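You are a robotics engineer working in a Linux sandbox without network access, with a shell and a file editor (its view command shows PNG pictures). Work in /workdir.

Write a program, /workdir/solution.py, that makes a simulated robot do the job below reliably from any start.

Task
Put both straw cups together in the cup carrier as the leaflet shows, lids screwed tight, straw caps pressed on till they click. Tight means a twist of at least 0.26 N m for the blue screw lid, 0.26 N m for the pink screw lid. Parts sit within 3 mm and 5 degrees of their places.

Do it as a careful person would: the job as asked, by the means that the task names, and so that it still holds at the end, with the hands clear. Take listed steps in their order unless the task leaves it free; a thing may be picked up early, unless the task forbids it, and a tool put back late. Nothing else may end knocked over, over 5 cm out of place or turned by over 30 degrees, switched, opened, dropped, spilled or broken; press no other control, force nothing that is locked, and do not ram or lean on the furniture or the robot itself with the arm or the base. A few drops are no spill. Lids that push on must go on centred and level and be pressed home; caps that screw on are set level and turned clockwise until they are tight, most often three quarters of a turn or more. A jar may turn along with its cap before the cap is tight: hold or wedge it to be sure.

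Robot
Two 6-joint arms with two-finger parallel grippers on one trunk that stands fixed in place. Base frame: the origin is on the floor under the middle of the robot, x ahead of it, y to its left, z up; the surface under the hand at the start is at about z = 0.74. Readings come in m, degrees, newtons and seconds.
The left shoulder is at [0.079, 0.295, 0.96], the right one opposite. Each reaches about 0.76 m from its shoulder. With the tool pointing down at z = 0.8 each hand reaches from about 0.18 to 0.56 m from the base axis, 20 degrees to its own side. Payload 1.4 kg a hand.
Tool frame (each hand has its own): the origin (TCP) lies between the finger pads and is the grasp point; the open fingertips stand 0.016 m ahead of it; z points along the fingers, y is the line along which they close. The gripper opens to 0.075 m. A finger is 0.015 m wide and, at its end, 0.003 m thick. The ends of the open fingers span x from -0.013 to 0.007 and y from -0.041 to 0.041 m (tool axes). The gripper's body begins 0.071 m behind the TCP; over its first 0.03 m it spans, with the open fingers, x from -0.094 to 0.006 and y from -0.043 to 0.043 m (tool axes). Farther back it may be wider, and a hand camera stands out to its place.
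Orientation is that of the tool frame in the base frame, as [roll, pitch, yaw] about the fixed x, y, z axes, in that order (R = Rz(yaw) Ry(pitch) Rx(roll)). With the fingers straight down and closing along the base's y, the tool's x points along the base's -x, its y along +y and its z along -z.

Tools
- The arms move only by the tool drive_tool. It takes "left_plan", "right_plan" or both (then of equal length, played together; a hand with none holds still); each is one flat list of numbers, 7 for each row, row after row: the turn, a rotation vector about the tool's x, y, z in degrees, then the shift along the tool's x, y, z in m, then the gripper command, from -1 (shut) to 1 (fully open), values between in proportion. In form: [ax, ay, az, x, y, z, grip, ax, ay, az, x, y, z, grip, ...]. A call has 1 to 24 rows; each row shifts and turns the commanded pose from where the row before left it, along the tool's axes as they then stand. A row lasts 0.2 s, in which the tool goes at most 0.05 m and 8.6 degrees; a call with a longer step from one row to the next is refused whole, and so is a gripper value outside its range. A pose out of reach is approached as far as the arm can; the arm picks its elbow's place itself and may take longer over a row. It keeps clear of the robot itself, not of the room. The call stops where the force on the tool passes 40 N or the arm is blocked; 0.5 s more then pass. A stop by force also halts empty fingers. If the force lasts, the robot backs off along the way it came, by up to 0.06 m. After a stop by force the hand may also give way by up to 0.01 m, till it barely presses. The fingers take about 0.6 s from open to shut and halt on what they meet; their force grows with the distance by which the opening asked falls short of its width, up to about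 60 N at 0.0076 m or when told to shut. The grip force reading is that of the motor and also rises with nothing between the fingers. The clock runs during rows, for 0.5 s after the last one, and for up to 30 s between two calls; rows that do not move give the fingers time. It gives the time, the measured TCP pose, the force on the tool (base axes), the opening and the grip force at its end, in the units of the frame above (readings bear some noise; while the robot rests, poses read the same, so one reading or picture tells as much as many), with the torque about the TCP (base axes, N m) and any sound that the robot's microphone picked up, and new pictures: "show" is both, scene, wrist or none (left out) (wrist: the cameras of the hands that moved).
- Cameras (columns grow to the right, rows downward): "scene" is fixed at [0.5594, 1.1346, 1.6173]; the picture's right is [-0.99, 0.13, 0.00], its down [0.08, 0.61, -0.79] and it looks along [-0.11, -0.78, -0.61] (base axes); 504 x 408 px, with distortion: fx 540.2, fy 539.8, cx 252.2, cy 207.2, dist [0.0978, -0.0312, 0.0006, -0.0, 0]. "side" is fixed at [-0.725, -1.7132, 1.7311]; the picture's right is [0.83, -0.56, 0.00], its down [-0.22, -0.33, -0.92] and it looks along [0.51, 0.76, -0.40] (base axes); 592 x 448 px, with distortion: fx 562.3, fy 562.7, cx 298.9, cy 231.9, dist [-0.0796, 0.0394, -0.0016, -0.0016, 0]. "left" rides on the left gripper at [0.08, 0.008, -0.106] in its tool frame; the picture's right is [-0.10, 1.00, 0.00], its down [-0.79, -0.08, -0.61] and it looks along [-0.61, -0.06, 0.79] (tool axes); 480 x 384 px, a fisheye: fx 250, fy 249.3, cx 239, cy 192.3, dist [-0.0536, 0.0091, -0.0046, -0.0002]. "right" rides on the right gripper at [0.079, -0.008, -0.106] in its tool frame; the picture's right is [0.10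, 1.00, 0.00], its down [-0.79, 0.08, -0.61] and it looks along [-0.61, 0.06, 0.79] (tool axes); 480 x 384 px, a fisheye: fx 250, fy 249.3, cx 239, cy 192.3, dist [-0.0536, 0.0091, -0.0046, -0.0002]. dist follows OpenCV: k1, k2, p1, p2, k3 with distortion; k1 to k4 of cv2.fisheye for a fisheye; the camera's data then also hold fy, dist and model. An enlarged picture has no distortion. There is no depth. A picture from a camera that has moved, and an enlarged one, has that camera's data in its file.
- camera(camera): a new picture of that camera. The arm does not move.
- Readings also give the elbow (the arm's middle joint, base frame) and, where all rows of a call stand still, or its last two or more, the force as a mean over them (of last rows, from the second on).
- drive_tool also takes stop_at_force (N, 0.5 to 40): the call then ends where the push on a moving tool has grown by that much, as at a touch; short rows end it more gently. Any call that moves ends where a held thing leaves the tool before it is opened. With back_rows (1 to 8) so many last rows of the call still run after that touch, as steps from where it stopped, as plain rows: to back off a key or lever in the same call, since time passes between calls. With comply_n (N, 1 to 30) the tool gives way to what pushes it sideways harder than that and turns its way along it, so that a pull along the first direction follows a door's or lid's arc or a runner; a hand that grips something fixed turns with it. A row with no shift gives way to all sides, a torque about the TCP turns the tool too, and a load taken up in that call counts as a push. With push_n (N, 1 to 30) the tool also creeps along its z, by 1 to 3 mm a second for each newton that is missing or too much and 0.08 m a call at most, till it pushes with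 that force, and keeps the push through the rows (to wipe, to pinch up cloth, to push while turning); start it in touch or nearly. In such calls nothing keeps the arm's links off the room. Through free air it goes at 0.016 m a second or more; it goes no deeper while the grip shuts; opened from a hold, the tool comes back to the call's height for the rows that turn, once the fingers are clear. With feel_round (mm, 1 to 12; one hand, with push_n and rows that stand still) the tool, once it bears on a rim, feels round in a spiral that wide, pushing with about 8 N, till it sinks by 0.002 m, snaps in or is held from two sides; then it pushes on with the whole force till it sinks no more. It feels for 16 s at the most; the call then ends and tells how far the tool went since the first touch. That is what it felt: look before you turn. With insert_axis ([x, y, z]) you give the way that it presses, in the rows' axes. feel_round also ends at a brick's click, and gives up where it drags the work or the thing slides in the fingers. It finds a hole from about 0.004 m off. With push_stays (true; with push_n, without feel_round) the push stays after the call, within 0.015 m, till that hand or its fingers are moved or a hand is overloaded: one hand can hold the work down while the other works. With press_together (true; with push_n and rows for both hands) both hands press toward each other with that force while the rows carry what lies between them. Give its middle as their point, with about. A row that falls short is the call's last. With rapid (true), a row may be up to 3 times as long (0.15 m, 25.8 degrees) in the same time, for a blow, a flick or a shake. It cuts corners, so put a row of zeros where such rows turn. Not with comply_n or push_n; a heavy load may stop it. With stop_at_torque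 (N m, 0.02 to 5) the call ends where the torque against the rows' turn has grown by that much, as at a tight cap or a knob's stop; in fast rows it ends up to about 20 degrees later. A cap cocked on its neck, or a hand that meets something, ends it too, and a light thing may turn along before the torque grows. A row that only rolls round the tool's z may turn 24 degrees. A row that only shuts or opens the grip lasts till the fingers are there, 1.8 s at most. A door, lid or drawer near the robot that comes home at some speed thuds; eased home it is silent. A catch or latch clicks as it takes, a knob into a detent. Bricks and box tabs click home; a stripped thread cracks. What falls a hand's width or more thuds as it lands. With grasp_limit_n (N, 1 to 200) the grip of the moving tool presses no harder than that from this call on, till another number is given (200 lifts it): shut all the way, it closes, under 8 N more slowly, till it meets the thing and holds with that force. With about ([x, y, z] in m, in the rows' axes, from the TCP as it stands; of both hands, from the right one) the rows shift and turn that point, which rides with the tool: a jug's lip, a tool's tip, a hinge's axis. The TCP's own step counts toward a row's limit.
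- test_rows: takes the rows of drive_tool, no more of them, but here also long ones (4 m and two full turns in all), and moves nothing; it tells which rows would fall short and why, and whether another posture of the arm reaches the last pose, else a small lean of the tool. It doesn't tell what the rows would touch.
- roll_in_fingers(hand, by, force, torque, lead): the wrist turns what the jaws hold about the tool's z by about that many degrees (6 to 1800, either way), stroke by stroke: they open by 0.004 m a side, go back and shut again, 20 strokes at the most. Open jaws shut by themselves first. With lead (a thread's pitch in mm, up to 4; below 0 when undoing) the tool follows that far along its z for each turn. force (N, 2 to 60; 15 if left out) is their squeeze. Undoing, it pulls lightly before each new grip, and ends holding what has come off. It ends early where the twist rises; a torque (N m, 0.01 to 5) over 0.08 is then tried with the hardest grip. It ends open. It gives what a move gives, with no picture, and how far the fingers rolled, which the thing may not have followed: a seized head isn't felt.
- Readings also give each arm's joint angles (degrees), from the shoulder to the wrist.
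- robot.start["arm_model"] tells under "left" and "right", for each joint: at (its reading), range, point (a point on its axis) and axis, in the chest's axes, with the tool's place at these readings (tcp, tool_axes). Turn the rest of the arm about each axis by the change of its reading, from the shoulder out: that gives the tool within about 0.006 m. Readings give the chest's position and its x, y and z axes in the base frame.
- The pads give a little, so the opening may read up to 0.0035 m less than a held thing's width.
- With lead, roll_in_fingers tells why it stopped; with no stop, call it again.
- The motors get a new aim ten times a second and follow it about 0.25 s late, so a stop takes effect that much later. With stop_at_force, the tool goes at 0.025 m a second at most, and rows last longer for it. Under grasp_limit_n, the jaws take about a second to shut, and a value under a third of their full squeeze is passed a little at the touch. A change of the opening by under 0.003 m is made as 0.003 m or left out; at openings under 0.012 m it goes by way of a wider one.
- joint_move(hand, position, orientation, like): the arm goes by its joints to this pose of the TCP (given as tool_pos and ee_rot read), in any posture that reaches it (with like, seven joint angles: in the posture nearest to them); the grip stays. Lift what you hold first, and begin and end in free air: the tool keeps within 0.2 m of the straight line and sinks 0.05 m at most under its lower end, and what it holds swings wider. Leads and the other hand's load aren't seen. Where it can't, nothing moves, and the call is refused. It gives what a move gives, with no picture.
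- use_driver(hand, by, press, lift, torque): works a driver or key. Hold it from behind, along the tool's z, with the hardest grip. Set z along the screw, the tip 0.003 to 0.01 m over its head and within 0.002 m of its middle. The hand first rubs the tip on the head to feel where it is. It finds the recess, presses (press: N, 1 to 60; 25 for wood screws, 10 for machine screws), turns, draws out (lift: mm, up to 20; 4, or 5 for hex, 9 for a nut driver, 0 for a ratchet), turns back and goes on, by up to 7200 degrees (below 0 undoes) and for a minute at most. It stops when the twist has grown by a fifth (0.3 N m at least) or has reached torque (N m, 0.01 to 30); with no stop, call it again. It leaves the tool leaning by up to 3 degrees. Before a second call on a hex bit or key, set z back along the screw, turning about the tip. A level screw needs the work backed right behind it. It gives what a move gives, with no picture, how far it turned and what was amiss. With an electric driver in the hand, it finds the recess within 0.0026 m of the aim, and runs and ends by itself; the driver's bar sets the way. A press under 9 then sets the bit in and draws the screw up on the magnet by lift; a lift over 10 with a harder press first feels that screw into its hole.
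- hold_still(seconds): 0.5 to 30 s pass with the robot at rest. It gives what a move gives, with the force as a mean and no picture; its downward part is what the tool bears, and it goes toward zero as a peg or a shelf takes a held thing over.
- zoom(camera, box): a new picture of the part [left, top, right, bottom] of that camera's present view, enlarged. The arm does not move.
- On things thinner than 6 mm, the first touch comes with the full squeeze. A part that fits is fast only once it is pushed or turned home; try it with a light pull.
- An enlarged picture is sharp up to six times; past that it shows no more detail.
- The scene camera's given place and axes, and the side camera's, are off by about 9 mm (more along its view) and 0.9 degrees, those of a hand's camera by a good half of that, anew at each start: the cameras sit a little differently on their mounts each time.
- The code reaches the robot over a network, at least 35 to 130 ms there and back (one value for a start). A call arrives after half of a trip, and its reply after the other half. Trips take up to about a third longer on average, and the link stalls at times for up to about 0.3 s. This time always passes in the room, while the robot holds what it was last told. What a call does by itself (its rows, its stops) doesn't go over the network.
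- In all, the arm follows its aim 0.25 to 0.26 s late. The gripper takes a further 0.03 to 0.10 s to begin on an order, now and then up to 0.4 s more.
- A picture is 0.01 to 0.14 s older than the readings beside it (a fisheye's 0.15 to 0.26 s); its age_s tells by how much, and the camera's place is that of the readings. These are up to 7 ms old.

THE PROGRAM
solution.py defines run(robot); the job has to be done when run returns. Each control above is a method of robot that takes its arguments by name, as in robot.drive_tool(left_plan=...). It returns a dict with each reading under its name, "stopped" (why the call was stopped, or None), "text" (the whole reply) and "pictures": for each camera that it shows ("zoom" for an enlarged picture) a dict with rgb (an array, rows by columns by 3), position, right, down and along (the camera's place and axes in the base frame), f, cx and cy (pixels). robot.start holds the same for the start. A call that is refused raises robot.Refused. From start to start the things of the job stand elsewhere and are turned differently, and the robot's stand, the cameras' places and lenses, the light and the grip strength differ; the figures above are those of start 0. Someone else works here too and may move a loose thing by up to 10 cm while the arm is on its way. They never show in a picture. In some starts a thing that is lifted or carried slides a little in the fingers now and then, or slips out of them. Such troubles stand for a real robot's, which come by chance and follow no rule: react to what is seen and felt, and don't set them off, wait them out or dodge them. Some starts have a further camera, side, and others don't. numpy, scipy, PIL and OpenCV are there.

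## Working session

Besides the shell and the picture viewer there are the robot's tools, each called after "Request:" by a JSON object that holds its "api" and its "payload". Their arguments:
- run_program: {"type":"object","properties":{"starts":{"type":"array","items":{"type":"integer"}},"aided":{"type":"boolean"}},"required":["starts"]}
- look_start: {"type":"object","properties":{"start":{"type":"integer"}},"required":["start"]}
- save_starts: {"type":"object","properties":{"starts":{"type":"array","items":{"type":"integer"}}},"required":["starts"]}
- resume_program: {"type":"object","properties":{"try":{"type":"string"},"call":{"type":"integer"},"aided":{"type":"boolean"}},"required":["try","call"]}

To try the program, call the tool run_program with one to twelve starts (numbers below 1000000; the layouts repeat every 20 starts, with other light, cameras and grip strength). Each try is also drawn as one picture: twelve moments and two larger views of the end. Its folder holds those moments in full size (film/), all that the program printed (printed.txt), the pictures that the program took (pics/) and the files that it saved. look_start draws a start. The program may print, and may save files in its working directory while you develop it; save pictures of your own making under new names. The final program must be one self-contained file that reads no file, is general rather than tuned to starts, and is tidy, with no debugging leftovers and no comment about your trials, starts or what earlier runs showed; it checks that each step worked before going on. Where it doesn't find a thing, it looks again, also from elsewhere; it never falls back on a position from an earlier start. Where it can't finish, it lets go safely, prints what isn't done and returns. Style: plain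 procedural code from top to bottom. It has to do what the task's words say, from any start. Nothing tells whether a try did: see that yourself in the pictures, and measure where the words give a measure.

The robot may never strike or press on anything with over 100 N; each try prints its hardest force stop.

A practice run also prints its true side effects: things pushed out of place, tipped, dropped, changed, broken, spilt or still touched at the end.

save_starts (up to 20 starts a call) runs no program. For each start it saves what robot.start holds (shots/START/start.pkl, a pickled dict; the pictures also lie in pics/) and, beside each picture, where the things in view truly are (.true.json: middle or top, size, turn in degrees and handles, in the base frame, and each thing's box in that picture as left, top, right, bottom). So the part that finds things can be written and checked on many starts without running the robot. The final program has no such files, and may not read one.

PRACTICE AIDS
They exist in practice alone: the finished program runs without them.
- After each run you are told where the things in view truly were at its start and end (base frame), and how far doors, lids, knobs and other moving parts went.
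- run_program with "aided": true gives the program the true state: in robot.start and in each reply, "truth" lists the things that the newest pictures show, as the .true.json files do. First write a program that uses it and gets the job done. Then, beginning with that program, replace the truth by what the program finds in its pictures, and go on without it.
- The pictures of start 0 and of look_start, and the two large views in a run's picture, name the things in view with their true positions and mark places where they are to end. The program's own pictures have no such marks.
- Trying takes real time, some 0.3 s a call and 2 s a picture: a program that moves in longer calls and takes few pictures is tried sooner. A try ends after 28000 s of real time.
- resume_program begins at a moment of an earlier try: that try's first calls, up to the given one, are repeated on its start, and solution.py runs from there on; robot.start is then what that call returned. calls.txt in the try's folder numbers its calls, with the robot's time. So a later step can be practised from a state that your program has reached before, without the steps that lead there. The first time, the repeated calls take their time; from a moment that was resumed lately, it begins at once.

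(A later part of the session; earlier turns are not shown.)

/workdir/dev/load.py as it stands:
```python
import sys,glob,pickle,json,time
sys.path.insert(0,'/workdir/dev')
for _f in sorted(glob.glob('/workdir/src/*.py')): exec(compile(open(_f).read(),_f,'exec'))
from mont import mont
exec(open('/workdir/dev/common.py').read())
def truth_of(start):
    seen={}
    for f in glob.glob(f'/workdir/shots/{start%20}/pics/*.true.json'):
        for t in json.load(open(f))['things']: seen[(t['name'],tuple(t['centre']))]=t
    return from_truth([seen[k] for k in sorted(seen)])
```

```bash
cd /workdir; cat dev/e9.py; echo ------; cat dev/e10.py; echo -----; cat dev/e12.py; echo -----; cat dev/t27.py; echo ----; cat dev/common.py; ls runs
```

```text
@guarded
def run(robot):
    load_state('/workdir/runs/010_start5/state_180.pkl'); hand='right'; name='pink lid'; base='pink cup'
    T=('pink screw','pink cup','pink bumper','carrier')
    let_go(robot,name,.075); things[name].update(pose=seat_of(name,base),on=base,doubt=doubt_of([0,0,0],[2,2,2]))
    seat=seat_of(name,base); spin=125
    reach(robot,hand,grasp_pose(seat,.012,10,spin)); look(robot,hand); seat=things[name]['pose']
    pose=grasp_pose(seat,.012,10,spin); reach(robot,hand,pose); grip(robot,name,hand,.012,60)
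    press(robot,hand,32,pose); state(hand,name,seat,'pressed')
    for d in (0,-20):
        follow(robot,{hand:arc(hand,pose,seat[0],d,d-20)},force=32,still=2); state(hand,name,seat,'turned'); robot.camera(camera=hand); yaws(*T)
    unload(robot,hand,turned(pose,seat[0],-40)); state(hand,name,seat,'unloaded'); withdraw(robot,name); look(robot,hand); yaws(*T); save_state('tight')
    name,base='pink straw','pink lid'; T=('pink straw','pink screw','stand')
    like=fetch(robot,name,base); save_state('fetched'); yaws(*T)
    insert(robot,name,base,like); seat=seat_of(name,base); look(robot,hand); yaws(*T); save_state('inserted')
    for f in (5,15):
        press(robot,hand,f); state(hand,name,seat,f'press {f}'); robot.camera(camera=hand); yaws(*T)
    unload(robot,hand); things[name]['on']=base; withdraw(robot,name); look(robot,hand,(seat[0]+.11*UP,.04)); yaws(*T); save_state('straw in')
    name,base='pink cap','pink straw'; T=('pink straw','pink screw')
    like=fetch(robot,name,base); save_state('fetched'); yaws(*T); hand=things[name]['held']
    insert(robot,name,base,like); seat=seat_of(name,base); look(robot,hand); yaws(*T); save_state('inserted')
    press(robot,hand,4); state(hand,name,seat,f'press'); unload(robot,hand)
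    things[name]['on']=base; withdraw(robot,name); look(robot,hand,(seat[0]+.01*UP,.04)); yaws(*T); save_state('cap on')
    g=grips_at(name,things[name]['pose'],.013,(0,.03),.04,base,[(h,t) for h in HANDS for t in range(0,60,5)])
    k=min(g,key=lambda k:g[k][0]+k[1]/5); hand=k[0]
    approach(robot,name,dict(hand=hand,tilt=k[1],spin=g[k][1],height=.013)); grip(robot,name,hand,.013,50); pose=true_pose(hand); save_state('regripped')
    for f in (6,12,18,24,30,36):
        text=press(robot,hand,f,pose); state(hand,name,seat,f'press {f}'); robot.camera(camera=hand); yaws(*T)
        if 'click' in text: print(text); break
    unload(robot,hand,pose); withdraw(robot,name); look(robot,hand,(seat[0]+.01*UP,.04)); yaws(*T,'pink cup','pink bumper','basket')
------
@guarded
def run(robot):
    load_state('/workdir/runs/010_start5/state_180.pkl'); hand='right'; name='pink lid'; base='pink cup'
    T=('pink screw','pink cup','pink bumper','carrier')
    let_go(robot,name,.075); things[name].update(pose=seat_of(name,base),on=base,doubt=doubt_of([0,0,0],[2,2,2]))
    seat=seat_of(name,base); spin=60
    move_freely(robot,{hand:arc(hand,grasp_pose(seat,.012,10,125),seat[0],0,spin-125)})
    reach(robot,hand,grasp_pose(seat,.012,10,spin)); look(robot,hand); seat=things[name]['pose']
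    pose=grasp_pose(seat,.012,10,spin); reach(robot,hand,pose); grip(robot,name,hand,.012,60); foot=things[base]['pose'][0]
    def show(tag):
        robot.camera(camera=hand); g={n:t for n in T for t in DEV['truth'] if n in t['name']}
        rel=(g['pink screw']['yaw']-g['pink cup']['yaw']+180)%360-180
        trace(tag,'F',arms[hand]['force'],'T',arms[hand]['torque'],'rel',rel,'cup',g['pink cup']['yaw'],g['pink cup']['tilt'],'bumper',g['pink bumper']['yaw'],g['pink bumper']['tilt'],g['pink bumper']['centre'],g['carrier']['centre'],g['carrier']['yaw'])
    def path(a,b,axis,lean):
        L=rot(np.radians(lean)*axis); out=[]
        for d in np.linspace(a,b,2+int(abs(b-a)/3)):
            p,R=turned(pose,seat[0],d); out.append(joints_for(hand,(foot+L@(p-foot),L@R)))
        return out
    ax=unit(pose[1][:,0]*[1,1,0]); ay=np.cross(UP,ax)
    press(robot,hand,34,pose); show('pressed')
    follow(robot,{hand:path(0,30,ax,0)},force=34,still=2); show('loosen 30')
    follow(robot,{hand:path(30,15,ax,0)},force=34,still=2); show('free cw')
    follow(robot,{hand:path(15,0,ax,0)},force=34,still=2); show('free cw')
    d=0
    for tag,axis,lean in (('0',ax,0),('x1.5',ax,1.5),('x3',ax,3),('x-3',ax,-3),('y3',ay,3),('y-3',ay,-3),('x4.5',ax,4.5)):
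        for i in range(3):
            step=14 if i==0 else 8
            follow(robot,{hand:path(d,d-step,axis,lean)},force=34,still=2); d-=step; show(f'lean {tag} {d}')
        follow(robot,{hand:path(d,d+10,axis,lean)},force=34,still=2); show('undo 10'); 
        follow(robot,{hand:path(d+10,d+20,axis,lean)},force=34,still=2); d+=20; show('undo 20')
    unload(robot,hand,turned(pose,seat[0],d)); withdraw(robot,name); show('end')
-----
SURVEY = [(0.34, 0.39, 0.975, 0, 0), (0.48, 0.37, 0.99, 15, 0), (0.47, 0.14, 0.99, 15, 0), (0.35, 0.13, 0.98, 0, 0), (0.36, 0.17, 0.95, 10, -75)]
def survey_pose(hand, x, y, z, tip, turn):
    return np.array([x, y * SIDE[hand], z]), about("z", turn * SIDE[hand]) @ about("y", -tip) @ FINGERS_DOWN
@guarded
def run(robot):
    init_arms(robot.start); views=[]; seen={}
    def keep(tr):
        for t in tr: seen[(t['name'],tuple(np.round(t['centre'],2)))]=t
    keep(robot.start['truth'])
    for h in HANDS:
        views.append(dict(hand=h,posture=posture(h,arms[h]['q']),read=tool_at(h,arms[h]['q']),gap=.075,raw=[robot.start['pictures'][h]]))
    for stop in SURVEY:
        move_freely(robot,{h:dense([arms[h]['q'],joints_for(h,survey_pose(h,*stop))]) for h in HANDS},still=2)
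        for h in HANDS:
            views.append(take_view(robot,h)); keep(DEV['truth'])
    pickle.dump(dict(views=views,arms=arms,truth=list(seen.values()),start={k:v for k,v in robot.start.items()}),open('survey.pkl','wb'))
-----
exec(open('/workdir/dev/load.py').read())
V='-v' in sys.argv
def trace(*a):
    if V: print(*a)
    if a[0]=='   cand': CAND.append(a)
CAND=[]
def load_survey(s):
    d=pickle.load(open(glob.glob(f'/workdir/runs/01[567]_start{s}/survey.pkl')[0],'rb'))
    errors.clear(); things.clear(); arms.update(d['arms'])
    for h in HANDS: calibrate_camera(h,[v['raw'][0] for v in d['views'] if v['hand']==h],.075)
    return d['views'],from_truth(sorted(d['truth'],key=lambda t:-t['centre'][1]))
def report(T):
    ren={'basket 1':'blue basket','basket 2':'pink basket'}; T={ren.get(k,k):v for k,v in T.items()}
    if 'blue basket' in things and 'pink basket' in things and things['blue basket']['pose'][0][1]<things['pink basket']['pose'][0][1]: things['blue basket'],things['pink basket']=things['pink basket'],things['blue basket']
    ks=[k for k in things if k in T and k!='leaflet']; A=np.array([middle(things[k])[:2] for k in ks]); B=np.array([middle(T[k])[:2] for k in ks])
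    w=np.ones(len(A))
    for _ in range(4):
        a,b=np.average(A,0,w),np.average(B,0,w); H=((A-a)*w[:,None]).T@(B-b); th=np.arctan2(H[0,1]-H[1,0],H[0,0]+H[1,1]); R=about('z',np.degrees(th))[:2,:2]
        e=np.linalg.norm((A-a)@R.T+b-B,axis=1)*1000; w=1/(1+(e/3)**2)
    out=f"off {1000*(b-a)} {np.degrees(th):.1f} med {np.median(e):.1f} "+' '.join(f'{k}:{x:.0f}' for k,x in zip(ks,e) if x>2.5)
    out+=' caps '+' '.join(f"{angle(things[k]['pose'][1][:,2],T[k]['pose'][1][:,2]):.0f}" for k in ks if 'cap' in k)
    if 'leaflet' in things: out+=f" leaf {things['leaflet']['pose'][0][:2]}"+(f" {1000*((things['leaflet']['pose'][0][:2]-a)@R.T+b-T['leaflet']['pose'][0][:2])}" if 'leaflet' in T else '')
    return out+(f" MISSING {[k for k in WANTED if k not in things]}" if len(things)<len(WANTED) else '')
if __name__=='__main__':
  for s in [int(a) for a in sys.argv[1:] if a.isdigit()]:
    views,T=load_survey(s); t0=time.process_time()
    if not anchor(views): print(s,'NO ANCHOR'); continue
    t1=time.process_time(); refit(views,12)
    for kinds in (('leaflet','stand','cup','bumper','lid'),('leaflet','stand','cup','bumper','lid','basket','straw','cap')):
        identify(views,[n for n in WANTED if n not in things and WANTED[n][0] in kinds]); refit(views,7)
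    print(s,f'{t1-t0:.1f}s {time.process_time()-t1:.1f}s',report(T),flush=True)
    ok={};bad={}
    for c in CAND:
        k=c[1]; near=any(t['kind']==k and np.linalg.norm((t['pose'][0]-c[3])[:2])<.03 for t in things.values())
        if near: ok[k,c[2],round(c[3][1],1)]=max(ok.get((k,c[2],round(c[3][1],1)),0),c[4])
        else: bad[k]=max(bad.get(k,0),c[4])
    print('      ',' '.join(f"{k}:{min([v for kk,v in ok.items() if kk[0]==k],default=0):.2f}/{bad.get(k,0):.2f}" for k in ('leaflet','stand',*PROFILE))); CAND.clear()
    if V:
        ims=[draw(v['pictures'][0],compose(v['tool'],v['mount']),list(things.values()),1)[::-1,::-1][140:] for v in views]
        ims+=[ims[0]*0]*(-len(ims)%3)
        cv2.imwrite('/workdir/v/s.jpg',np.vstack([np.hstack(ims[k:k+3]) for k in range(0,len(ims),3)]))
----
np.set_printoptions(precision=2,suppress=True,linewidth=170,legacy='1.25')
def init_arms(r):
    errors.clear();things.clear()
    for h in HANDS:
        q=joints_read(r,h)
        arms[h]=dict(q=q,aim=q+SAG,lag=np.zeros(6),travel=np.zeros(6),mount=nominal_mount(h),balance=np.ones(3,np.float32),gap=.075,grip=1.)
def from_truth(truth):
    out={}
    for t in truth:
        n=t['name']; kind=n.split()[-1]; c=np.array(t['centre'])
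        if kind not in (*PROFILE,'carrier','stand','leaflet'): continue
        col=n.split()[0] if n[:4] in COLOURS else 'wood' if kind=='stand' else 'white'
        R=about('z',t['yaw']); p=np.array([c[0],c[1],t['foot_top_z'][0]])
        if kind=='cap' and t['tilt']>45: R=R@about('y',-90); p=c-R[:,2]*.012
        if kind=='leaflet': p=p+R@[0,-.0965,0]; R=R@about('x',60)
        if kind=='stand': R=R
        name=f'{col} {kind}' if col in COLOURS else kind
        if kind=='basket': name='basket 2' if 'basket 1' in out else 'basket 1'
        out[name]=dict(kind=kind,colour=col,pose=(p,R),on='stand' if kind=='straw' else None)
        out[name]['doubt']=freedom(out[name],.5,.5)
    if 'stand' not in out:
        for t in out.values(): t['on']=None
    return out
def draw(pic,camera,items,sc=2):
    im=cv2.resize(pic['rgb'][:,:,::-1],None,fx=sc,fy=sc,interpolation=cv2.INTER_CUBIC)
    for o in items:
        W=edges_of(o,camera[0])[0]; ok=~hidden(W,camera[0],items)&((W-camera[0])@camera[1][:,2]>.02)
        for u in pixels(pic,camera,W[ok]):
            if 0<=u[0]<pic['rgb'].shape[1]-1 and 0<=u[1]<pic['rgb'].shape[0]-1 and ('free' not in pic or pic['free'][int(u[1]+.5),int(u[0]+.5)]): cv2.circle(im,tuple(np.round(((u+.5)*sc-.5)*16).astype(int)),14,(0,255,255) if o.get('held') else (0,255,0),-1,cv2.LINE_AA,4)
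    return im
002_start5
003_start5
004_start5
005_start0
005_start1
005_start2
006_start5
007_start5
008_start5
009_start5
010_start5
011_start5
012_start5
013_start5
014_start3
014_start4
015_start20
015_start21
016_start22
016_start23
016_start24
016_start25
016_start26
016_start27
016_start28
016_start29
016_start30
016_start31
017_start32
017_start33
017_start34
017_start35
017_start36
017_start37
017_start38
017_start39
```

```bash
cd /workdir; grep -v "look" runs/012*/printed.txt | cut -c1-220 | head -90
```

```text
[188 229s] pressed [ -7.32  -0.04 -11.82] 2.1 F [-0.3  1.4 26.5] T [ 0.   -0.18 -0.01] gap 0.0562 J6 109.6
[189 231s] turned [ -6.62   1.27 -10.55] 1.8 F [ 0.9 -0.3 25.8] T [0.11 0.06 0.23] gap 0.0562 J6 90.9
[190 231s]      truth screw lid [0.452, -0.193] z0.83 yaw 18 t0 | pink cup [0.452, -0.193] z0.749 yaw 154 t0 | nk bumper [0.453, -0.193] z0.745 yaw 41 t0 | p carrier [0.452, -0.14] z0.74 yaw -90 t0
[191 233s] turned [ -5.34   0.52 -11.79] 2.2 F [ 1.   0.1 27.2] T [ 0.05 -0.06  0.25] gap 0.0562 J6 70.8
[192 233s]      truth screw lid [0.453, -0.193] z0.83 yaw -2 t0 | pink cup [0.453, -0.193] z0.749 yaw 136 t0 | nk bumper [0.453, -0.193] z0.745 yaw 38 t0 | p carrier [0.452, -0.14] z0.74 yaw -90 t0
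[193 234s] unloaded [ 0.11  1.29 -1.24] 0.7 F [3.2 0.9 0.5] T [0.01 0.06 0.08] gap 0.0562 J6 69.7
[196 237s]      truth screw lid [0.453, -0.193] z0.831 yaw -3 t0 | pink cup [0.453, -0.193] z0.749 yaw 135 t0 | nk bumper [0.453, -0.193] z0.745 yaw 37 t0 | p carrier [0.452, -0.14] z0.74 yaw -90 t0
[196 237s] STATE tight
[196 237s] pink straw {'hand': 'right', 'tilt': 20, 'height': 0.1245, 'spin': 0, 'place_spin': 15, 'cost': 0.24369003516430432}
[204 251s] STATE picked
[205 254s] STATE fetched
[205 254s]      truth ink straw [0.569, -0.237] z0.745 yaw 13 t0 | straw cap [0.717, -0.339] z0.74 yaw 11 t89 | screw lid [0.453, -0.193] z0.831 yaw -3 t0 | raw stand [0.562, -0.208] z0.74 yaw -77 t0
[207 254s] align pink straw [-0.54 -1.58 14.21] 0.9 in hand [ 46.36   0.1  127.82]
[212 258s] align pink straw [-0.92  0.53 -0.21] 0.6 in hand [ 47.44   0.02 127.43]
[217 261s] align pink straw [-0.38  1.39 -0.43] 0.3 in hand [ 47.9    0.02 127.25]
[222 265s] align pink straw [-1.51 -0.54 -0.69] 0.3 in hand [ 48.2   -0.06 127.02]
[227 269s] align pink straw [2.85 1.46 1.07] 0.7 in hand [ 47.52   0.01 127.29]
[231 274s] entering pink straw [ 2.05  0.88 85.13] [3.9 2.1 4.9]
[232 275s] entering pink straw [11.64  3.61 84.11] [2.2 1.7 6.3]
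[238 279s] align pink straw [ 8.94  3.2  -0.16] 0.2 in hand [ 51.81  -0.08 125.21]
[243 283s] align pink straw [ 0.53 -1.24 -0.36] 0.2 in hand [ 51.86   0.05 125.24]
[247 285s] align pink straw [-0.8  -0.26  0.1 ] 0.3 in hand [ 52.83   0.09 124.83]
[249 285s] align pink straw [-1.52 -0.49  0.12] 0.6 in hand [ 53.57   0.08 124.5 ]
[251 285s] align pink straw [-1.92 -0.64  0.06] 0.9 in hand [ 54.     0.06 124.31]
[252 288s] entering pink straw [-0.44  0.49 80.13] [3.6 0.8 2.1]
[253 291s] down pink straw [ 0.51 -0.55  0.74] [-0.4 -0.2  2.9]
[254 291s]      truth ink straw [0.455, -0.193] z0.777 yaw 30 t1 | straw cap [0.717, -0.339] z0.74 yaw 11 t89 | screw lid [0.454, -0.193] z0.831 yaw -3 t0 | raw stand [0.562, -0.208] z0.74 yaw -77 t0
[254 291s] STATE inserted
[255 293s] press 5 [0.84 0.73 0.16] 0.2 F [-2.6 -0.6  3.4] T [ 0.09 -0.14 -0.01] gap 0.0067 J6 1.1
[256 293s]      truth ink straw [0.455, -0.193] z0.777 yaw 30 t1 | straw cap [0.717, -0.339] z0.74 yaw 11 t89 | screw lid [0.454, -0.193] z0.83 yaw -3 t0 | raw stand [0.562, -0.208] z0.74 yaw -77 t0
[257 295s] press 15 [-3.37  1.52 -2.03] 0.5 F [-3.9 -1.  13. ] T [ 0.03 -0.11  0.01] gap 0.0067 J6 1.0
[258 295s]      truth ink straw [0.454, -0.193] z0.777 yaw 30 t1 | straw cap [0.717, -0.339] z0.74 yaw 11 t89 | screw lid [0.454, -0.193] z0.83 yaw -3 t0 | raw stand [0.562, -0.208] z0.74 yaw -77 t0
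[263 300s]      truth ink straw [0.454, -0.194] z0.777 yaw 30 t0 | straw cap [0.717, -0.339] z0.74 yaw 11 t89 | screw lid [0.454, -0.193] z0.831 yaw -3 t0 | raw stand [0.562, -0.208] z0.74 yaw -77 t0
[263 300s] STATE straw in
[263 300s] pink cap {'hand': 'right', 'tilt': -45, 'height': 0.011, 'spin': -180, 'place_spin': -90, 'cost': 7.511705086913621}
[273 314s] STATE picked
[274 320s] STATE fetched
[274 320s]      truth ink straw [0.454, -0.194] z0.777 yaw 30 t0 | straw cap [0.717, -0.339] z0.74 yaw 11 t89 | screw lid [0.454, -0.193] z0.831 yaw -3 t0
[276 320s] align pink cap [ 1.83 -1.66 11.81] 1.5 in hand [-4.2   0.26 15.02]
[281 324s] align pink cap [ 1.48 -0.58 -0.81] 0.1 in hand [-4.19  0.23 14.96]
[286 328s] align pink cap [ 1.12 -0.26 -0.46] 0.1 in hand [-4.17  0.25 14.89]
[291 331s] align pink cap [ 0.63 -0.27  0.31] 0.1 in hand [-4.2   0.36 14.79]
[292 333s] entering pink cap [-0.05  0.48  6.28] [-1.9  0.5  1.4]
[293 334s] down pink cap [ 0.72  0.07 -0.16] [-0.7  0.3  1.7]
[294 334s]      truth ink straw [0.454, -0.193] z0.777 yaw 30 t0 | straw cap [0.454, -0.193] z0.892 yaw -90 t2 | screw lid [0.454, -0.193] z0.831 yaw -3 t0
[294 334s] STATE inserted
[295 337s] press [ 0.84  1.81 -0.05] 0.5 F [0.  0.4 3.5] T [ 0.01  0.04 -0.01] gap 0.017 J6 -77.9
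[300 341s]      truth ink straw [0.454, -0.193] z0.777 yaw 30 t0 | straw cap [0.454, -0.193] z0.892 yaw -91 t0 | screw lid [0.454, -0.193] z0.831 yaw -3 t0
[300 341s] STATE cap on
[307 351s] STATE regripped
[308 353s] press 6 [ 0.11 -0.71 -0.67] 0.3 F [1.3 0.6 4.3] T [0.   0.02 0.  ] gap 0.0169 J6 -68.4
[309 353s]      truth ink straw [0.454, -0.193] z0.777 yaw 30 t0 | straw cap [0.454, -0.193] z0.892 yaw -92 t0 | screw lid [0.454, -0.193] z0.831 yaw -3 t0
[310 355s] press 12 [-0.57 -1.1  -2.17] 0.6 F [-1.5  0.2  9.2] T [-0.01 -0.04  0.04] gap 0.0169 J6 -68.5
[311 355s]      truth ink straw [0.454, -0.193] z0.776 yaw 30 t0 | straw cap [0.454, -0.193] z0.892 yaw -92 t0 | screw lid [0.454, -0.193] z0.83 yaw -3 t0
[312 357s] press 18 [-1.25 -1.19 -3.34] 0.7 F [-4.5 -0.4 13.8] T [ 0.06 -0.03 -0.01] gap 0.0169 J6 -68.4
[313 357s]      truth ink straw [0.454, -0.193] z0.776 yaw 30 t0 | straw cap [0.453, -0.193] z0.891 yaw -92 t0 | screw lid [0.454, -0.193] z0.83 yaw -3 t0
[314 359s]    TEXT heard: snap
[314 359s] press 24 [-1.06 -1.68 -4.96] 0.8 F [ 1.   0.2 20.3] T [0.04 0.02 0.02] gap 0.0169 J6 -68.4
[315 359s]      truth ink straw [0.453, -0.193] z0.776 yaw 30 t0 | straw cap [0.453, -0.193] z0.891 yaw -91 t0 | screw lid [0.454, -0.193] z0.83 yaw -3 t0
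[316 361s] press 30 [-2.75 -2.09 -7.6 ] 1.2 F [ 1.3 -0.6 26.3] T [ 0.04 -0.01 -0.03] gap 0.0169 J6 -68.3
[317 361s]      truth ink straw [0.453, -0.193] z0.776 yaw 30 t0 | straw cap [0.453, -0.193] z0.89 yaw -91 t0 | screw lid [0.454, -0.193] z0.83 yaw -3 t0
[318 363s] press 36 [ -4.03  -2.21 -11.92] 2.0 F [ 1.3  1.  30.6] T [ 0.05 -0.04 -0.02] gap 0.0169 J6 -68.3
[319 363s]      truth ink straw [0.453, -0.194] z0.776 yaw 30 t0 | straw cap [0.453, -0.193] z0.89 yaw -91 t0 | screw lid [0.454, -0.193] z0.83 yaw -3 t0
[324 368s]      truth ink straw [0.453, -0.193] z0.777 yaw 30 t0 | straw cap [0.453, -0.193] z0.891 yaw -91 t0 | screw lid [0.454, -0.193] z0.831 yaw -3 t0 | pink cup [0.454, -0.193] z0.749 yaw 135 t0 | nk bumper [0.453,
[324 368s] real 602
```

```bash
cd /workdir; grep -v "look" runs/010*/printed.txt | cut -c1-200 | tail -60; echo; grep -v look runs/013*/printed.txt | cut -c1-200 | head -50
```

```text
[121 133s] down to 0.016 [ 0.44  0.35 17.13] 0.1 F [-0.4  0.3  1.6] T [ 0.04  0.08 -0.02] gap 0.0571 J6 -27.2
[122 134s] down to 0.010 [-0.23 -0.26  9.56] 0.1 F [ 0.2 -0.6  1. ] T [ 0.    0.08 -0.01] gap 0.0571 J6 -27.2
[123 135s] down to 0.004 [0.84 0.04 5.64] 0.2 F [0.6 0.3 2.2] T [-0.02  0.05  0.01] gap 0.0571 J6 -27.2
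[124 137s] down to 0.000 [ 1.04 -0.11  5.25] 0.2 F [1.2 0.5 4. ] T [-0.09  0.11  0.03] gap 0.0571 J6 -27.2
[125 137s]      truth screw lid [0.455, -0.192] z0.835 yaw 156 t1 | pink cup [0.455, -0.191] z0.748 yaw -163 t1 | nk bumper [0.455, -0.191] z0.745 yaw 59 t0 | p carrier [0.452, -0.14] z0.74 yaw -90 t0
[126 139s] press 5 [ 0.74 -0.59  5.45] 0.2 F [-1.8 -0.6  3. ] T [-0.03 -0.02  0.07] gap 0.0571 J6 -27.2
[127 139s]      truth screw lid [0.455, -0.192] z0.835 yaw 156 t1 | pink cup [0.455, -0.191] z0.748 yaw -163 t1 | nk bumper [0.455, -0.191] z0.745 yaw 59 t0 | p carrier [0.452, -0.14] z0.74 yaw -90 t0
[127 139s] STATE on thread
[128 141s] turn -30 [ 0.93 -1.72  5.62] 0.6 F [3.6 1.7 3.7] T [ 0.05 -0.04  0.13] gap 0.0571 J6 -56.4
[129 141s]      truth screw lid [0.454, -0.192] z0.835 yaw 126 t1 | pink cup [0.455, -0.191] z0.748 yaw -166 t1 | nk bumper [0.455, -0.191] z0.745 yaw 58 t0 | p carrier [0.452, -0.14] z0.74 yaw -90 t0
[130 143s] turn -60 [ 0.94 -1.55  5.28] 0.9 F [3.2 2.2 4.4] T [0.02 0.06 0.06] gap 0.0571 J6 -86.6
[131 143s]      truth screw lid [0.454, -0.192] z0.835 yaw 96 t1 | pink cup [0.455, -0.192] z0.749 yaw -170 t1 | nk bumper [0.455, -0.191] z0.745 yaw 57 t0 | p carrier [0.452, -0.14] z0.74 yaw -90 t0
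[132 145s] STATE stroke end
[135 154s] back 200
[136 154s]      truth screw lid [0.454, -0.193] z0.835 yaw 96 t0 | pink cup [0.454, -0.193] z0.749 yaw -170 t0 | nk bumper [0.454, -0.193] z0.745 yaw 55 t0 | p carrier [0.452, -0.14] z0.74 yaw -90 t0
[137 156s] shut [-2.62 -0.35  6.69] 2.3 F [ 2.7  0.5 -0.4] T [ 0.03 -0.03 -0.05] gap 0.0574 J6 109.3
[138 158s] STATE regripped
[139 160s] turn -30 [-2.25  1.39  4.74] 2.1 F [-3.4 -1.9  4.9] T [0.   0.09 0.1 ] gap 0.0574 J6 78.8
[140 160s]      truth screw lid [0.452, -0.194] z0.834 yaw 66 t2 | pink cup [0.453, -0.194] z0.749 yaw -172 t2 | nk bumper [0.454, -0.193] z0.745 yaw 54 t0 | p carrier [0.452, -0.14] z0.74 yaw -90 t0
[141 162s] turn -60 [-0.92  2.01  4.5 ] 2.0 F [0.6 1.1 5.9] T [0.01 0.13 0.06] gap 0.0574 J6 49.1
[142 162s]      truth screw lid [0.452, -0.193] z0.834 yaw 36 t2 | pink cup [0.453, -0.193] z0.748 yaw -174 t2 | nk bumper [0.454, -0.193] z0.745 yaw 54 t0 | p carrier [0.452, -0.14] z0.74 yaw -90 t0
[143 164s] turn -90 [0.23 1.75 3.96] 1.6 F [0.6 1.1 4.6] T [0.06 0.12 0.1 ] gap 0.0574 J6 20.4
[144 164s]      truth screw lid [0.452, -0.192] z0.834 yaw 6 t1 | pink cup [0.453, -0.193] z0.748 yaw -176 t1 | nk bumper [0.454, -0.193] z0.745 yaw 53 t0 | p carrier [0.452, -0.14] z0.74 yaw -90 t0
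[145 167s] turn -120 [1.53 0.64 3.77] 0.9 F [-2.  -0.6  2.6] T [ 0.03 -0.03  0.09] gap 0.0574 J6 -8.0
[146 167s]      truth screw lid [0.453, -0.191] z0.833 yaw -24 t2 | pink cup [0.453, -0.192] z0.749 yaw -179 t2 | nk bumper [0.454, -0.193] z0.745 yaw 52 t0 | p carrier [0.452, -0.14] z0.74 yaw -90 t0
[147 169s] turn -150 [ 2.93 -0.37  4.01] 0.2 F [3.7 1.6 4.1] T [ 0.09 -0.05  0.09] gap 0.0574 J6 -36.7
[148 169s]      truth screw lid [0.454, -0.19] z0.833 yaw -54 t2 | pink cup [0.454, -0.192] z0.748 yaw 180 t2 | nk bumper [0.454, -0.193] z0.745 yaw 52 t0 | p carrier [0.452, -0.14] z0.74 yaw -90 t0
[149 171s] turn -180 [ 3.11 -1.76  3.88] 0.7 F [3.7 1.9 3.7] T [ 0.08 -0.04  0.08] gap 0.0574 J6 -66.2
[150 171s]      truth screw lid [0.455, -0.19] z0.832 yaw -84 t2 | pink cup [0.454, -0.192] z0.748 yaw 178 t2 | nk bumper [0.454, -0.193] z0.745 yaw 51 t0 | p carrier [0.452, -0.14] z0.74 yaw -90 t0
[151 173s] turn -210 [ 2.48 -2.34  3.78] 1.3 F [0.  0.1 2.5] T [ 0.03 -0.13  0.05] gap 0.0574 J6 -97.0
[152 173s]      truth screw lid [0.456, -0.191] z0.832 yaw -114 t2 | pink cup [0.454, -0.192] z0.748 yaw 175 t2 | nk bumper [0.454, -0.193] z0.745 yaw 50 t0 | p carrier [0.452, -0.14] z0.74 yaw -90 t0
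[153 175s] STATE stroke end
[156 184s] back 210
[157 184s]      truth screw lid [0.453, -0.192] z0.833 yaw -114 t0 | pink cup [0.453, -0.192] z0.749 yaw 175 t0 | nk bumper [0.454, -0.193] z0.745 yaw 49 t0 | p carrier [0.452, -0.14] z0.74 yaw -90 t0
[158 187s] shut [-4.55 -0.27  5.55] 2.5 F [ 2.4  1.2 -0.5] T [ 0.    0.   -0.01] gap 0.0576 J6 109.0
[159 189s] STATE regripped
[160 191s] turn -30 [-2.87  1.62  3.61] 2.6 F [0.4 0.1 4.8] T [-0.05  0.2   0.09] gap 0.0576 J6 79.1
[161 191s]      truth screw lid [0.451, -0.193] z0.832 yaw -144 t2 | pink cup [0.452, -0.194] z0.749 yaw 170 t2 | nk bumper [0.454, -0.193] z0.745 yaw 47 t1 | p carrier [0.452, -0.14] z0.74 yaw -90 t0
[162 193s] turn -60 [-1.6   2.36  3.35] 2.2 F [-4.2 -0.6  3.5] T [0.   0.09 0.06] gap 0.0576 J6 49.4
[163 193s]      truth screw lid [0.451, -0.192] z0.832 yaw -174 t2 | pink cup [0.452, -0.193] z0.748 yaw 168 t2 | nk bumper [0.453, -0.193] z0.745 yaw 46 t0 | p carrier [0.452, -0.14] z0.74 yaw -90 t0
[164 195s] turn -90 [-0.56  2.75  2.87] 1.5 F [-5.4 -2.1  3.7] T [0.06 0.11 0.07] gap 0.0576 J6 20.2
[165 195s]      truth screw lid [0.452, -0.191] z0.831 yaw 156 t2 | pink cup [0.452, -0.193] z0.748 yaw 166 t2 | nk bumper [0.453, -0.194] z0.745 yaw 45 t0 | p carrier [0.452, -0.14] z0.74 yaw -90 t0
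[166 197s] turn -120 [1.25 1.52 2.67] 0.8 F [-4.1 -1.   3.3] T [0.05 0.02 0.1 ] gap 0.0576 J6 -7.9
[167 197s]      truth screw lid [0.454, -0.19] z0.831 yaw 126 t2 | pink cup [0.453, -0.192] z0.749 yaw 164 t2 | nk bumper [0.453, -0.193] z0.745 yaw 44 t0 | p carrier [0.452, -0.14] z0.74 yaw -90 t0
[168 200s] turn -150 [ 3.27 -0.03  3.1 ] 0.4 F [-1.3  0.3  3.4] T [ 0.09 -0.07  0.1 ] gap 0.0576 J6 -36.7
[169 200s]      truth screw lid [0.455, -0.19] z0.831 yaw 96 t3 | pink cup [0.454, -0.192] z0.748 yaw 162 t3 | nk bumper [0.453, -0.193] z0.745 yaw 44 t1 | p carrier [0.452, -0.14] z0.74 yaw -90 t0
[170 202s] turn -180 [ 3.76 -1.72  2.77] 1.1 F [-1.2  1.3  2.8] T [ 0.09 -0.05  0.1 ] gap 0.0576 J6 -66.3
[171 202s]      truth screw lid [0.456, -0.191] z0.83 yaw 66 t2 | pink cup [0.454, -0.192] z0.748 yaw 160 t2 | nk bumper [0.453, -0.193] z0.745 yaw 43 t0 | p carrier [0.452, -0.14] z0.74 yaw -90 t0
[172 204s] turn -210 [ 3.64 -2.9   2.9 ] 1.5 F [2.3 1.  2.6] T [ 0.04 -0.03  0.06] gap 0.0576 J6 -96.6
[173 204s]      truth screw lid [0.457, -0.192] z0.83 yaw 36 t2 | pink cup [0.455, -0.192] z0.748 yaw 157 t2 | nk bumper [0.453, -0.193] z0.745 yaw 42 t0 | p carrier [0.452, -0.14] z0.74 yaw -90 t0
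[174 206s] STATE stroke end
[177 215s] back 210
[178 215s]      truth screw lid [0.453, -0.193] z0.831 yaw 36 t0 | pink cup [0.453, -0.193] z0.749 yaw 157 t0 | nk bumper [0.453, -0.193] z0.745 yaw 42 t0 | p carrier [0.452, -0.14] z0.74 yaw -90 t0
[179 217s] shut [-3.64  0.32  5.03] 2.3 F [ 5.1  2.1 -0.5] T [ 0.03 -0.01 -0.05] gap 0.0563 J6 109.9
[180 219s] STATE regripped
[180 219s] real 621

[191 233s] pressed F [ 3.1  0.8 28.3] T [0.04 0.08 0.02] rel -121.0 cup 157.0 0 bumper 42.0 0 [0.453, -0.193, 0.761] [0.452, -0.14, 0.748] -90.0
[193 235s] loosen 30 F [-0.8 -0.9 28.5] T [ 0.   -0.12 -0.11] rel -94.0 cup 159.0 0 bumper 43.0 0 [0.453, -0.193, 0.761] [0.452, -0.14, 0.748] -90.0
[195 237s] free cw F [ 3.5  1.1 26.5] T [0.06 0.   0.12] rel -108.0 cup 159.0 0 bumper 43.0 0 [0.453, -0.193, 0.761] [0.452, -0.14, 0.748] -90.0
[197 239s] free cw F [ 0.6  0.  26.9] T [ 0.11 -0.08  0.05] rel -122.0 cup 158.0 0 bumper 43.0 0 [0.453, -0.193, 0.761] [0.452, -0.14, 0.748] -90.0
[199 241s] lean 0 -14 F [-1.2 -1.5 29.4] T [ 0.31 -0.05  0.18] rel -134.0 cup 157.0 0 bumper 42.0 0 [0.453, -0.193, 0.761] [0.452, -0.14, 0.748] -90.0
[201 243s] lean 0 -22 F [-1.4 -1.3 28.1] T [ 0.34 -0.08  0.41] rel -136.0 cup 152.0 0 bumper 40.0 0 [0.453, -0.193, 0.761] [0.452, -0.14, 0.748] -90.0
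[203 245s] lean 0 -30 F [-1.8 -1.7 27.7] T [ 0.33 -0.03  0.4 ] rel -136.0 cup 145.0 0 bumper 38.0 0 [0.453, -0.193, 0.761] [0.452, -0.14, 0.748] -90.0
[205 247s] undo 10 F [ 4.1  1.2 26.6] T [-0.24  0.02 -0.29] rel -137.0 cup 150.0 0 bumper 40.0 0 [0.453, -0.193, 0.761] [0.452, -0.14, 0.748] -90.0
[207 248s] undo 20 F [ 3.1  1.  27.6] T [ 0.    0.13 -0.14] rel -128.0 cup 153.0 0 bumper 42.0 0 [0.453, -0.192, 0.761] [0.452, -0.14, 0.748] -90.0
[209 251s] lean x1.5 -24 F [ 0.9 -1.9 29.1] T [0.36 0.36 0.34] rel -135.0 cup 148.0 1 bumper 39.0 0 [0.453, -0.193, 0.761] [0.452, -0.14, 0.748] -90.0
[211 252s] lean x1.5 -32 F [ 0.4 -2.9 30.7] T [0.36 0.36 0.49] rel -137.0 cup 143.0 1 bumper 37.0 1 [0.453, -0.193, 0.761] [0.452, -0.14, 0.748] -90.0
[213 254s] lean x1.5 -40 F [ 0.5 -1.8 29. ] T [0.38 0.23 0.53] rel -137.0 cup 136.0 1 bumper 35.0 0 [0.453, -0.193, 0.761] [0.452, -0.14, 0.748] -90.0
[215 256s] undo 10 F [ 2.1 -0.7 26.7] T [ 0.06  0.18 -0.07] rel -138.0 cup 142.0 1 bumper 37.0 0 [0.453, -0.192, 0.761] [0.452, -0.14, 0.748] -90.0
[217 258s] undo 20 F [ 5.3 -0.2 26.7] T [ 0.14  0.34 -0.31] rel -137.0 cup 150.0 1 bumper 42.0 1 [0.453, -0.19, 0.761] [0.452, -0.14, 0.748] -90.0
[219 260s] lean x3 -34 F [ 1.6 -1.9 30.3] T [0.39 0.37 0.33] rel -137.0 cup 140.0 2 bumper 36.0 1 [0.453, -0.193, 0.761] [0.452, -0.14, 0.748] -90.0
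[221 262s] lean x3 -42 F [ 1.7 -2.6 29.3] T [0.36 0.27 0.54] rel -137.0 cup 134.0 3 bumper 34.0 1 [0.453, -0.193, 0.761] [0.452, -0.14, 0.748] -90.0
[223 264s] lean x3 -50 F [ 1.5 -1.5 29.5] T [0.38 0.17 0.5 ] rel -138.0 cup 126.0 3 bumper 31.0 1 [0.453, -0.193, 0.761] [0.452, -0.14, 0.748] -90.0
[225 266s] undo 10 F [ 4.1 -0.2 27.9] T [ 0.26  0.26 -0.15] rel -138.0 cup 132.0 3 bumper 35.0 1 [0.454, -0.192, 0.761] [0.452, -0.14, 0.748] -90.0
[227 267s] undo 20 F [ 5.4 -0.7 28.1] T [ 0.19  0.28 -0.42] rel -138.0 cup 140.0 3 bumper 40.0 1 [0.455, -0.191, 0.761] [0.452, -0.14, 0.748] -90.0
[229 269s] lean x-3 -44 F [-2.8  0.6 29.8] T [ 0.08 -0.49  0.34] rel -137.0 cup 132.0 1 bumper 38.0 1 [0.455, -0.191, 0.761] [0.452, -0.14, 0.748] -90.0
[231 271s] lean x-3 -52 F [-3.1  0.1 28.8] T [ 0.   -0.58  0.36] rel -138.0 cup 125.0 1 bumper 36.0 0 [0.455, -0.191, 0.761] [0.452, -0.14, 0.748] -90.0
[233 273s] lean x-3 -60 F [-0.9  1.  29.6] T [-0.01 -0.4   0.37] rel -138.0 cup 117.0 0 bumper 34.0 0 [0.455, -0.191, 0.761] [0.452, -0.14, 0.748] -90.0
[235 275s] undo 10 F [ 0.9  1.6 28.3] T [-0.34 -0.15 -0.13] rel -138.0 cup 124.0 1 bumper 38.0 0 [0.453, -0.191, 0.761] [0.452, -0.14, 0.748] -90.0
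[237 277s] undo 20 F [ 3.3  2.  27.7] T [-0.39 -0.18 -0.4 ] rel -138.0 cup 132.0 1 bumper 41.0 0 [0.453, -0.191, 0.761] [0.451, -0.14, 0.748] -90.0
[239 279s] lean y3 -54 F [ 3.   1.3 29.6] T [-0.07  0.3   0.3 ] rel -137.0 cup 122.0 3 bumper 35.0 2 [0.453, -0.194, 0.762] [0.451, -0.14, 0.748] -90.0
[241 280s] lean y3 -62 F [ 1.   0.  29.3] T [-0.21  0.21  0.34] rel -138.0 cup 115.0 1 bumper 30.0 0 [0.455, -0.194, 0.761] [0.451, -0.14, 0.748] -90.0
[243 282s] lean y3 -70 F [-0.1  0.3 28.3] T [-0.18  0.14  0.36] rel -138.0 cup 108.0 1 bumper 27.0 0 [0.455, -0.194, 0.761] [0.451, -0.14, 0.748] -90.0
[245 284s] undo 10 F [ 3.7  1.7 28.9] T [-0.25  0.14 -0.17] rel -138.0 cup 114.0 2 bumper 31.0 0 [0.454, -0.193, 0.761] [0.451, -0.14, 0.748] -90.0
[247 286s] undo 20 F [ 4.2  1.6 26.9] T [-0.31  0.1  -0.34] rel -137.0 cup 122.0 2 bumper 37.0 1 [0.453, -0.191, 0.761] [0.451, -0.14, 0.748] -90.0
[249 288s] lean y-3 -64 F [-2.1 -4.6 29.3] T [ 0.54 -0.38  0.6 ] rel -138.0 cup 114.0 3 bumper 34.0 1 [0.453, -0.191, 0.762] [0.451, -0.14, 0.748] -90.0
[251 290s] lean y-3 -72 F [-0.9 -2.4 30.2] T [ 0.55 -0.4   0.43] rel -138.0 cup 106.0 4 bumper 32.0 2 [0.453, -0.191, 0.762] [0.451, -0.14, 0.748] -90.0
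[253 292s] lean y-3 -80 F [-2.  -2.7 29.6] T [ 0.5  -0.37  0.44] rel -138.0 cup 98.0 4 bumper 29.0 2 [0.453, -0.191, 0.762] [0.451, -0.14, 0.748] -90.0
[255 293s] undo 10 F [-0.6 -1.6 24. ] T [ 0.28 -0.31 -0.13] rel -138.0 cup 104.0 3 bumper 32.0 1 [0.454, -0.192, 0.761] [0.451, -0.14, 0.748] -90.0
[257 295s] undo 20 F [ 1.4 -1.8 26.3] T [ 0.37 -0.28 -0.4 ] rel -138.0 cup 112.0 3 bumper 37.0 1 [0.455, -0.193, 0.761] [0.451, -0.14, 0.748] -90.0
[259 297s] lean x4.5 -74 F [ 1.5 -2.7 30.3] T [0.32 0.12 0.43] rel -138.0 cup 103.0 4 bumper 33.0 2 [0.454, -0.193, 0.762] [0.451, -0.14, 0.748] -90.0
[261 299s] lean x4.5 -82 F [ 0.1 -2.1 29.7] T [0.35 0.04 0.35] rel -138.0 cup 95.0 4 bumper 29.0 1 [0.453, -0.194, 0.762] [0.451, -0.14, 0.748] -90.0
[263 301s] lean x4.5 -90 F [ 0.2 -2.  27.4] T [0.31 0.01 0.49] rel -138.0 cup 88.0 3 bumper 25.0 1 [0.452, -0.194, 0.761] [0.451, -0.14, 0.748] -90.0
[265 303s] undo 10 F [ 4.7 -0.3 27.9] T [ 0.22  0.15 -0.13] rel -139.0 cup 94.0 3 bumper 28.0 1 [0.453, -0.193, 0.761] [0.451, -0.14, 0.748] -90.0
[267 304s] undo 20 F [ 4.5 -0.5 26. ] T [ 0.25  0.13 -0.32] rel -138.0 cup 102.0 3 bumper 34.0 0 [0.455, -0.191, 0.761] [0.451, -0.14, 0.748] -90.0
[271 309s] end F [-0.7  0.1 -1.5] T [ 0.02 -0.05 -0.05] rel -138.0 cup 104.0 0 bumper 33.0 0 [0.451, -0.192, 0.761] [0.449, -0.14, 0.748] -90.0
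[271 309s] real 806
```

```bash
cd /workdir; cat dev/e7.py dev/e8.py | head -80; ls runs/012*/ | head -5; ls runs/012*/ | grep -v -e look -e view; nproc; free -g
```

```text
@guarded
def run(robot):
    load_state('/workdir/runs/009_start5/state_120.pkl'); hand='right'; name='pink lid'; base='pink cup'
    like=true_pose(hand); seat=seat_of(name,base); T=('pink screw','pink cup','pink bumper','carrier')
    for h in (.016,.010,.004,0):
        follow(robot,{hand:line(hand,tool_for(name,shifted(seat,h*UP),like))},.04); state(hand,name,seat,f'down to {h:.3f}')
    robot.camera(camera=hand); yaws(*T)
    press(robot,hand,true_pose(hand),5); state(hand,name,seat,'press 5'); robot.camera(camera=hand); yaws(*T)
    save_state('on thread')
    for stroke in range(3):
        pose=true_pose(hand); centre=seat[0]; d=0
        while joint_room(joints_for(hand,turned(pose,centre,d-30)))>4:
            follow(robot,{hand:arc(hand,pose,centre,d,d-30)},force=5); d-=30
            state(hand,name,seat,f'turn {d}'); robot.camera(camera=hand); yaws(*T)
        unload(robot,hand); save_state('stroke end')
        set_gap(robot,hand,.075); pose=true_pose(hand); d=0
        while joint_room(joints_for(hand,turned(pose,centre,d+10)))>4: d+=10
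        move_freely(robot,{hand:arc(hand,pose,centre,0,d)}); trace('back',d); robot.camera(camera=hand); yaws(*T)
        shut(robot,hand,30); state(hand,name,seat,'shut'); press(robot,hand,true_pose(hand),5); save_state('regripped')
@guarded
def run(robot):
    load_state('/workdir/runs/010_start5/state_180.pkl'); hand='right'; name='pink lid'; base='pink cup'
    T=('pink screw','pink cup','pink bumper','carrier')
    let_go(name); set_gap(robot,hand,.075); things[name]['pose']=seat_of(name,base); things[name]['on']=base; things[name]['doubt']=doubt_of([0,0,0],[2,2,2])
    seat=seat_of(name,base)
    spin=min(range(-180,180,5),key=lambda s:np.linalg.norm(twist_between(true_pose(hand),grasp_pose(seat,'lid',10,s))[:3]))
    reach(robot,hand,grasp_pose(seat,'lid',10,spin)); look(robot,hand); seat=things[name]['pose']; trace(spin,seat[0])
    reach(robot,hand,grasp_pose(seat,'lid',10,spin))
    shut(robot,hand,60); things[name].update(held=hand,in_hand=compose(inverse(true_pose(hand)),seat)); pose=grasp_pose(seat,'lid',10,spin)
    save_state('regripped')
    d=0
    for force,n in ((5,3),(15,3),(25,3),(33,3)):
        aims=np.linspace(arms[hand]['aim'],true_joints(hand,turned(pose,seat[0],d))+arms[hand]['lag']+SAG+deflection(hand,arms[hand]['q'],force),5)[1:]
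        send(robot,{hand:aims},2); state(hand,name,seat,f'press {force}')
        for i in range(n):
            follow(robot,{hand:arc(hand,pose,seat[0],d,d-15)},force=force,still=2); d-=15
            state(hand,name,seat,f'turn {d}'); trace('      lag',arms[hand]['aim']-arms[hand]['q']); robot.camera(camera=hand); yaws(*T)
calls.txt
film
film.png
log.pkl
look_185.jpg
calls.txt
film
film.png
log.pkl
pics
printed.txt
solution.py
state_196.pkl
state_204.pkl
state_205.pkl
state_254.pkl
state_263.pkl
state_273.pkl
state_274.pkl
state_294.pkl
state_300.pkl
state_307.pkl
2
               total        used        free      shared  buff/cache   available
Mem:               3           0           3           0           0           3
Swap:              0           0           0
```

```bash
cd /workdir; df -h . /tmp | cat; du -sh runs; python3 - <<'E'
import pickle
L=pickle.load(open('runs/012_start5/log.pkl','rb'))
for n,name,r,a in L:
    if 'snap' in r['text']: print(name,{k:v for k,v in r.items() if k!='text'}); print(r['text'])
E
tail -5 runs/012_start5/calls.txt | cut -c1-200; cat dev/t19.py; cat dev/t29.py
```

```text
Filesystem      Size  Used Avail Use% Mounted on
/dev/vda        252G  2.3G   79G   3% /
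/dev/vda        252G  2.3G   79G   3% /
600M	runs
drive_tool {'stopped': None, 'time_s': 359.1, 'left_tool_pos': [0.2742, 0.4695, 1.019], 'left_ee_rot': [178.9, 13.8, -142.7], 'left_ft_force': [0.6, -0.5, -0.1], 'left_mean force': [0.0, 0.14, 0.09], 'left_torque': [0.0, 0.03, 0.01], 'left_finger_gap': 0.075, 'left_finger_force': 0.0, 'left_joint angles': [-37.6, -2.3, 0.0, 97.1, 71.4, 91.1, -0.3], 'left_elbow': [0.0671, 0.3061, 1.2242], 'right_tool_pos': [0.4516, -0.1919, 0.9106], 'right_ee_rot': [179.2, 2.2, 121.9], 'right_ft_force': [1.0, 0.2, 20.3], 'right_mean force': [0.89, 0.7, 20.47], 'right_torque': [0.04, 0.02, 0.02], 'right_finger_gap': 0.0169, 'right_finger_force': 47.9, 'right_joint angles': [10.4, 33.0, 0.0, 77.3, 68.1, 91.7, 68.4], 'right_elbow': [0.2209, -0.271, 1.1811], "right joints allow a turn about the tool's z of": [40.0, -190.0], 'chest position': [-0.0003, 0.0, 0.96], 'chest axes': [[1.0, 0.0, 0.0003], [0.0, 1.0, -0.0001], [-0.0003, 0.0001, 1.0]], 'heard': 'snap'}
time_s: 359.1
left_tool_pos: [0.2742, 0.4695, 1.019]
left_ee_rot: [178.9, 13.8, -142.7]
left_ft_force: [0.6, -0.5, -0.1]
left_mean force: [0.0, 0.14, 0.09]
left_torque: [0.0, 0.03, 0.01]
left_finger_gap: 0.075
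left_finger_force: 0.0
left_joint angles: [-37.6, -2.3, 0.0, 97.1, 71.4, 91.1, -0.3]
left_elbow: [0.0671, 0.3061, 1.2242]
right_tool_pos: [0.4516, -0.1919, 0.9106]
right_ee_rot: [179.2, 2.2, 121.9]
right_ft_force: [1.0, 0.2, 20.3]
right_mean force: [0.89, 0.7, 20.47]
right_torque: [0.04, 0.02, 0.02]
right_finger_gap: 0.0169
right_finger_force: 47.9
right_joint angles: [10.4, 33.0, 0.0, 77.3, 68.1, 91.7, 68.4]
right_elbow: [0.2209, -0.271, 1.1811]
right joints allow a turn about the tool's z of: [40.0, -190.0]
chest position: [-0.0003, 0.0, 0.96]
chest axes: [[1.0, 0.0, 0.0003], [0.0, 1.0, -0.0001], [-0.0003, 0.0001, 1.0]]
heard: snap
320 364.7 s drive_tool
321 366.1 s drive_tool
322 367.8 s drive_tool
323 367.9 s camera
324 368.1 s zoom
exec(open('/workdir/dev/load.py').read())
for s in map(int,sys.argv[1:]):
    r=pickle.load(open(f'/workdir/shots/{s}/start.pkl','rb')); init_arms(r); things.update(truth_of(s))
    for h in HANDS: arms[h]['q']=PARKED*[SIDE[h],1,1,1,1,1]
    out=[];t0=time.time()
    if len([k for k in things if k!='leaflet'])<14: print(s,'incomplete',len(things)); continue
    for kind in PROFILE:
        for i,c in enumerate(COLOURS):
            name=f'{c} {kind}' if kind!='basket' else f'basket {i+1}'
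            base={'bumper':'carrier','cup':f'{c} bumper','basket':f'{c} cup','lid':f'{c} cup','straw':f'{c} lid','cap':f'{c} straw'}[kind]
            txt=''
            for hop in range(3):
                try: p=plan_move(name,base)
                except Trouble as e: txt+='NONE'; break
                txt+=f"{p['hand'][0]}{p['tilt']}/{p['cost']:.0f}"
                if 'relay' not in p: break
                txt+='>'; things[name]['pose']=p['relay']
            things[name].update(pose=seat_of(name,base),on=base)
            if kind=='lid':
                best=max(((len(stroke_spins(name,h,t))*10-10-t,h,t) for h in HANDS for t in range(0,55,10)))
                txt+=f"[{best[1][0]}{best[2]}:{best[0]+best[2]}]"
            if kind=='cap':
                g=grips_at(name,things[name]['pose'],.011,(0,.025),.04,base,[(h,t) for h in HANDS for t in range(0,60,5)])
                k=min(g,key=lambda k:g[k][0]+k[1]/5); txt+=f"[{k[0][0]}{k[1]}/{g[k][0]:.0f}]"
            out.append(txt)
    print(s,' '.join(out),f'{time.time()-t0:.0f}s',flush=True)
exec(open('/workdir/dev/load.py').read())
def trace(*a): pass
def load_view(path):
    st,v,tr=pickle.load(open(path,'rb')); st=pickle.loads(st); things.clear(); things.update(st['things']); arms.update(st['arms']); errors.clear(); errors.update(st['errors'])
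    return v,tr
def marked(v,k,items,size=480,crop=None):
    pic=v['pictures'][k]; cam=compose(v['tool'],v['mount'])
    P,own,off,st,sl=match(dict(v,pictures=[pic]),items,[],2)
    h,w=pic['rgb'].shape[:2]; c,r=crop or (np.array([w,h])/2,max(h,w)/2); sc=size/2/r
    M=np.array([[sc,0,size/2-c[0]*sc],[0,sc,size/2-c[1]*sc]]); im=cv2.warpAffine(pic['rgb'][:,:,::-1].copy(),M,(size,size),flags=cv2.INTER_CUBIC)
    for u,o,g in zip(pixels(pic,cam,P),off,st): cv2.circle(im,tuple(np.round((M@[*u,1])*16).astype(int)),18,(0,255,0) if g>0 and abs(o)<1 else (255,0,0),-1,cv2.LINE_AA,4)
    return im[::-1,::-1].copy()
if __name__=='__main__':
    tiles=[]
    for n in sys.argv[2:]:
        v,tr=load_view(f'{sys.argv[1]}/view_{int(n):03d}.pkl'); t0=time.time(); m=take_in(v)
        print(n,f'{time.time()-t0:.2f}s',' '.join(f"{i['name']}:{i['shown'][0]}/{support(i):.1f}" for i in v['items'] if i['shown'][0]>=20),m)
        tiles.append(marked(v,len(v['pictures'])-1,v['items'],400))
    mont(tiles,'/workdir/v/s.jpg',4,400)
```

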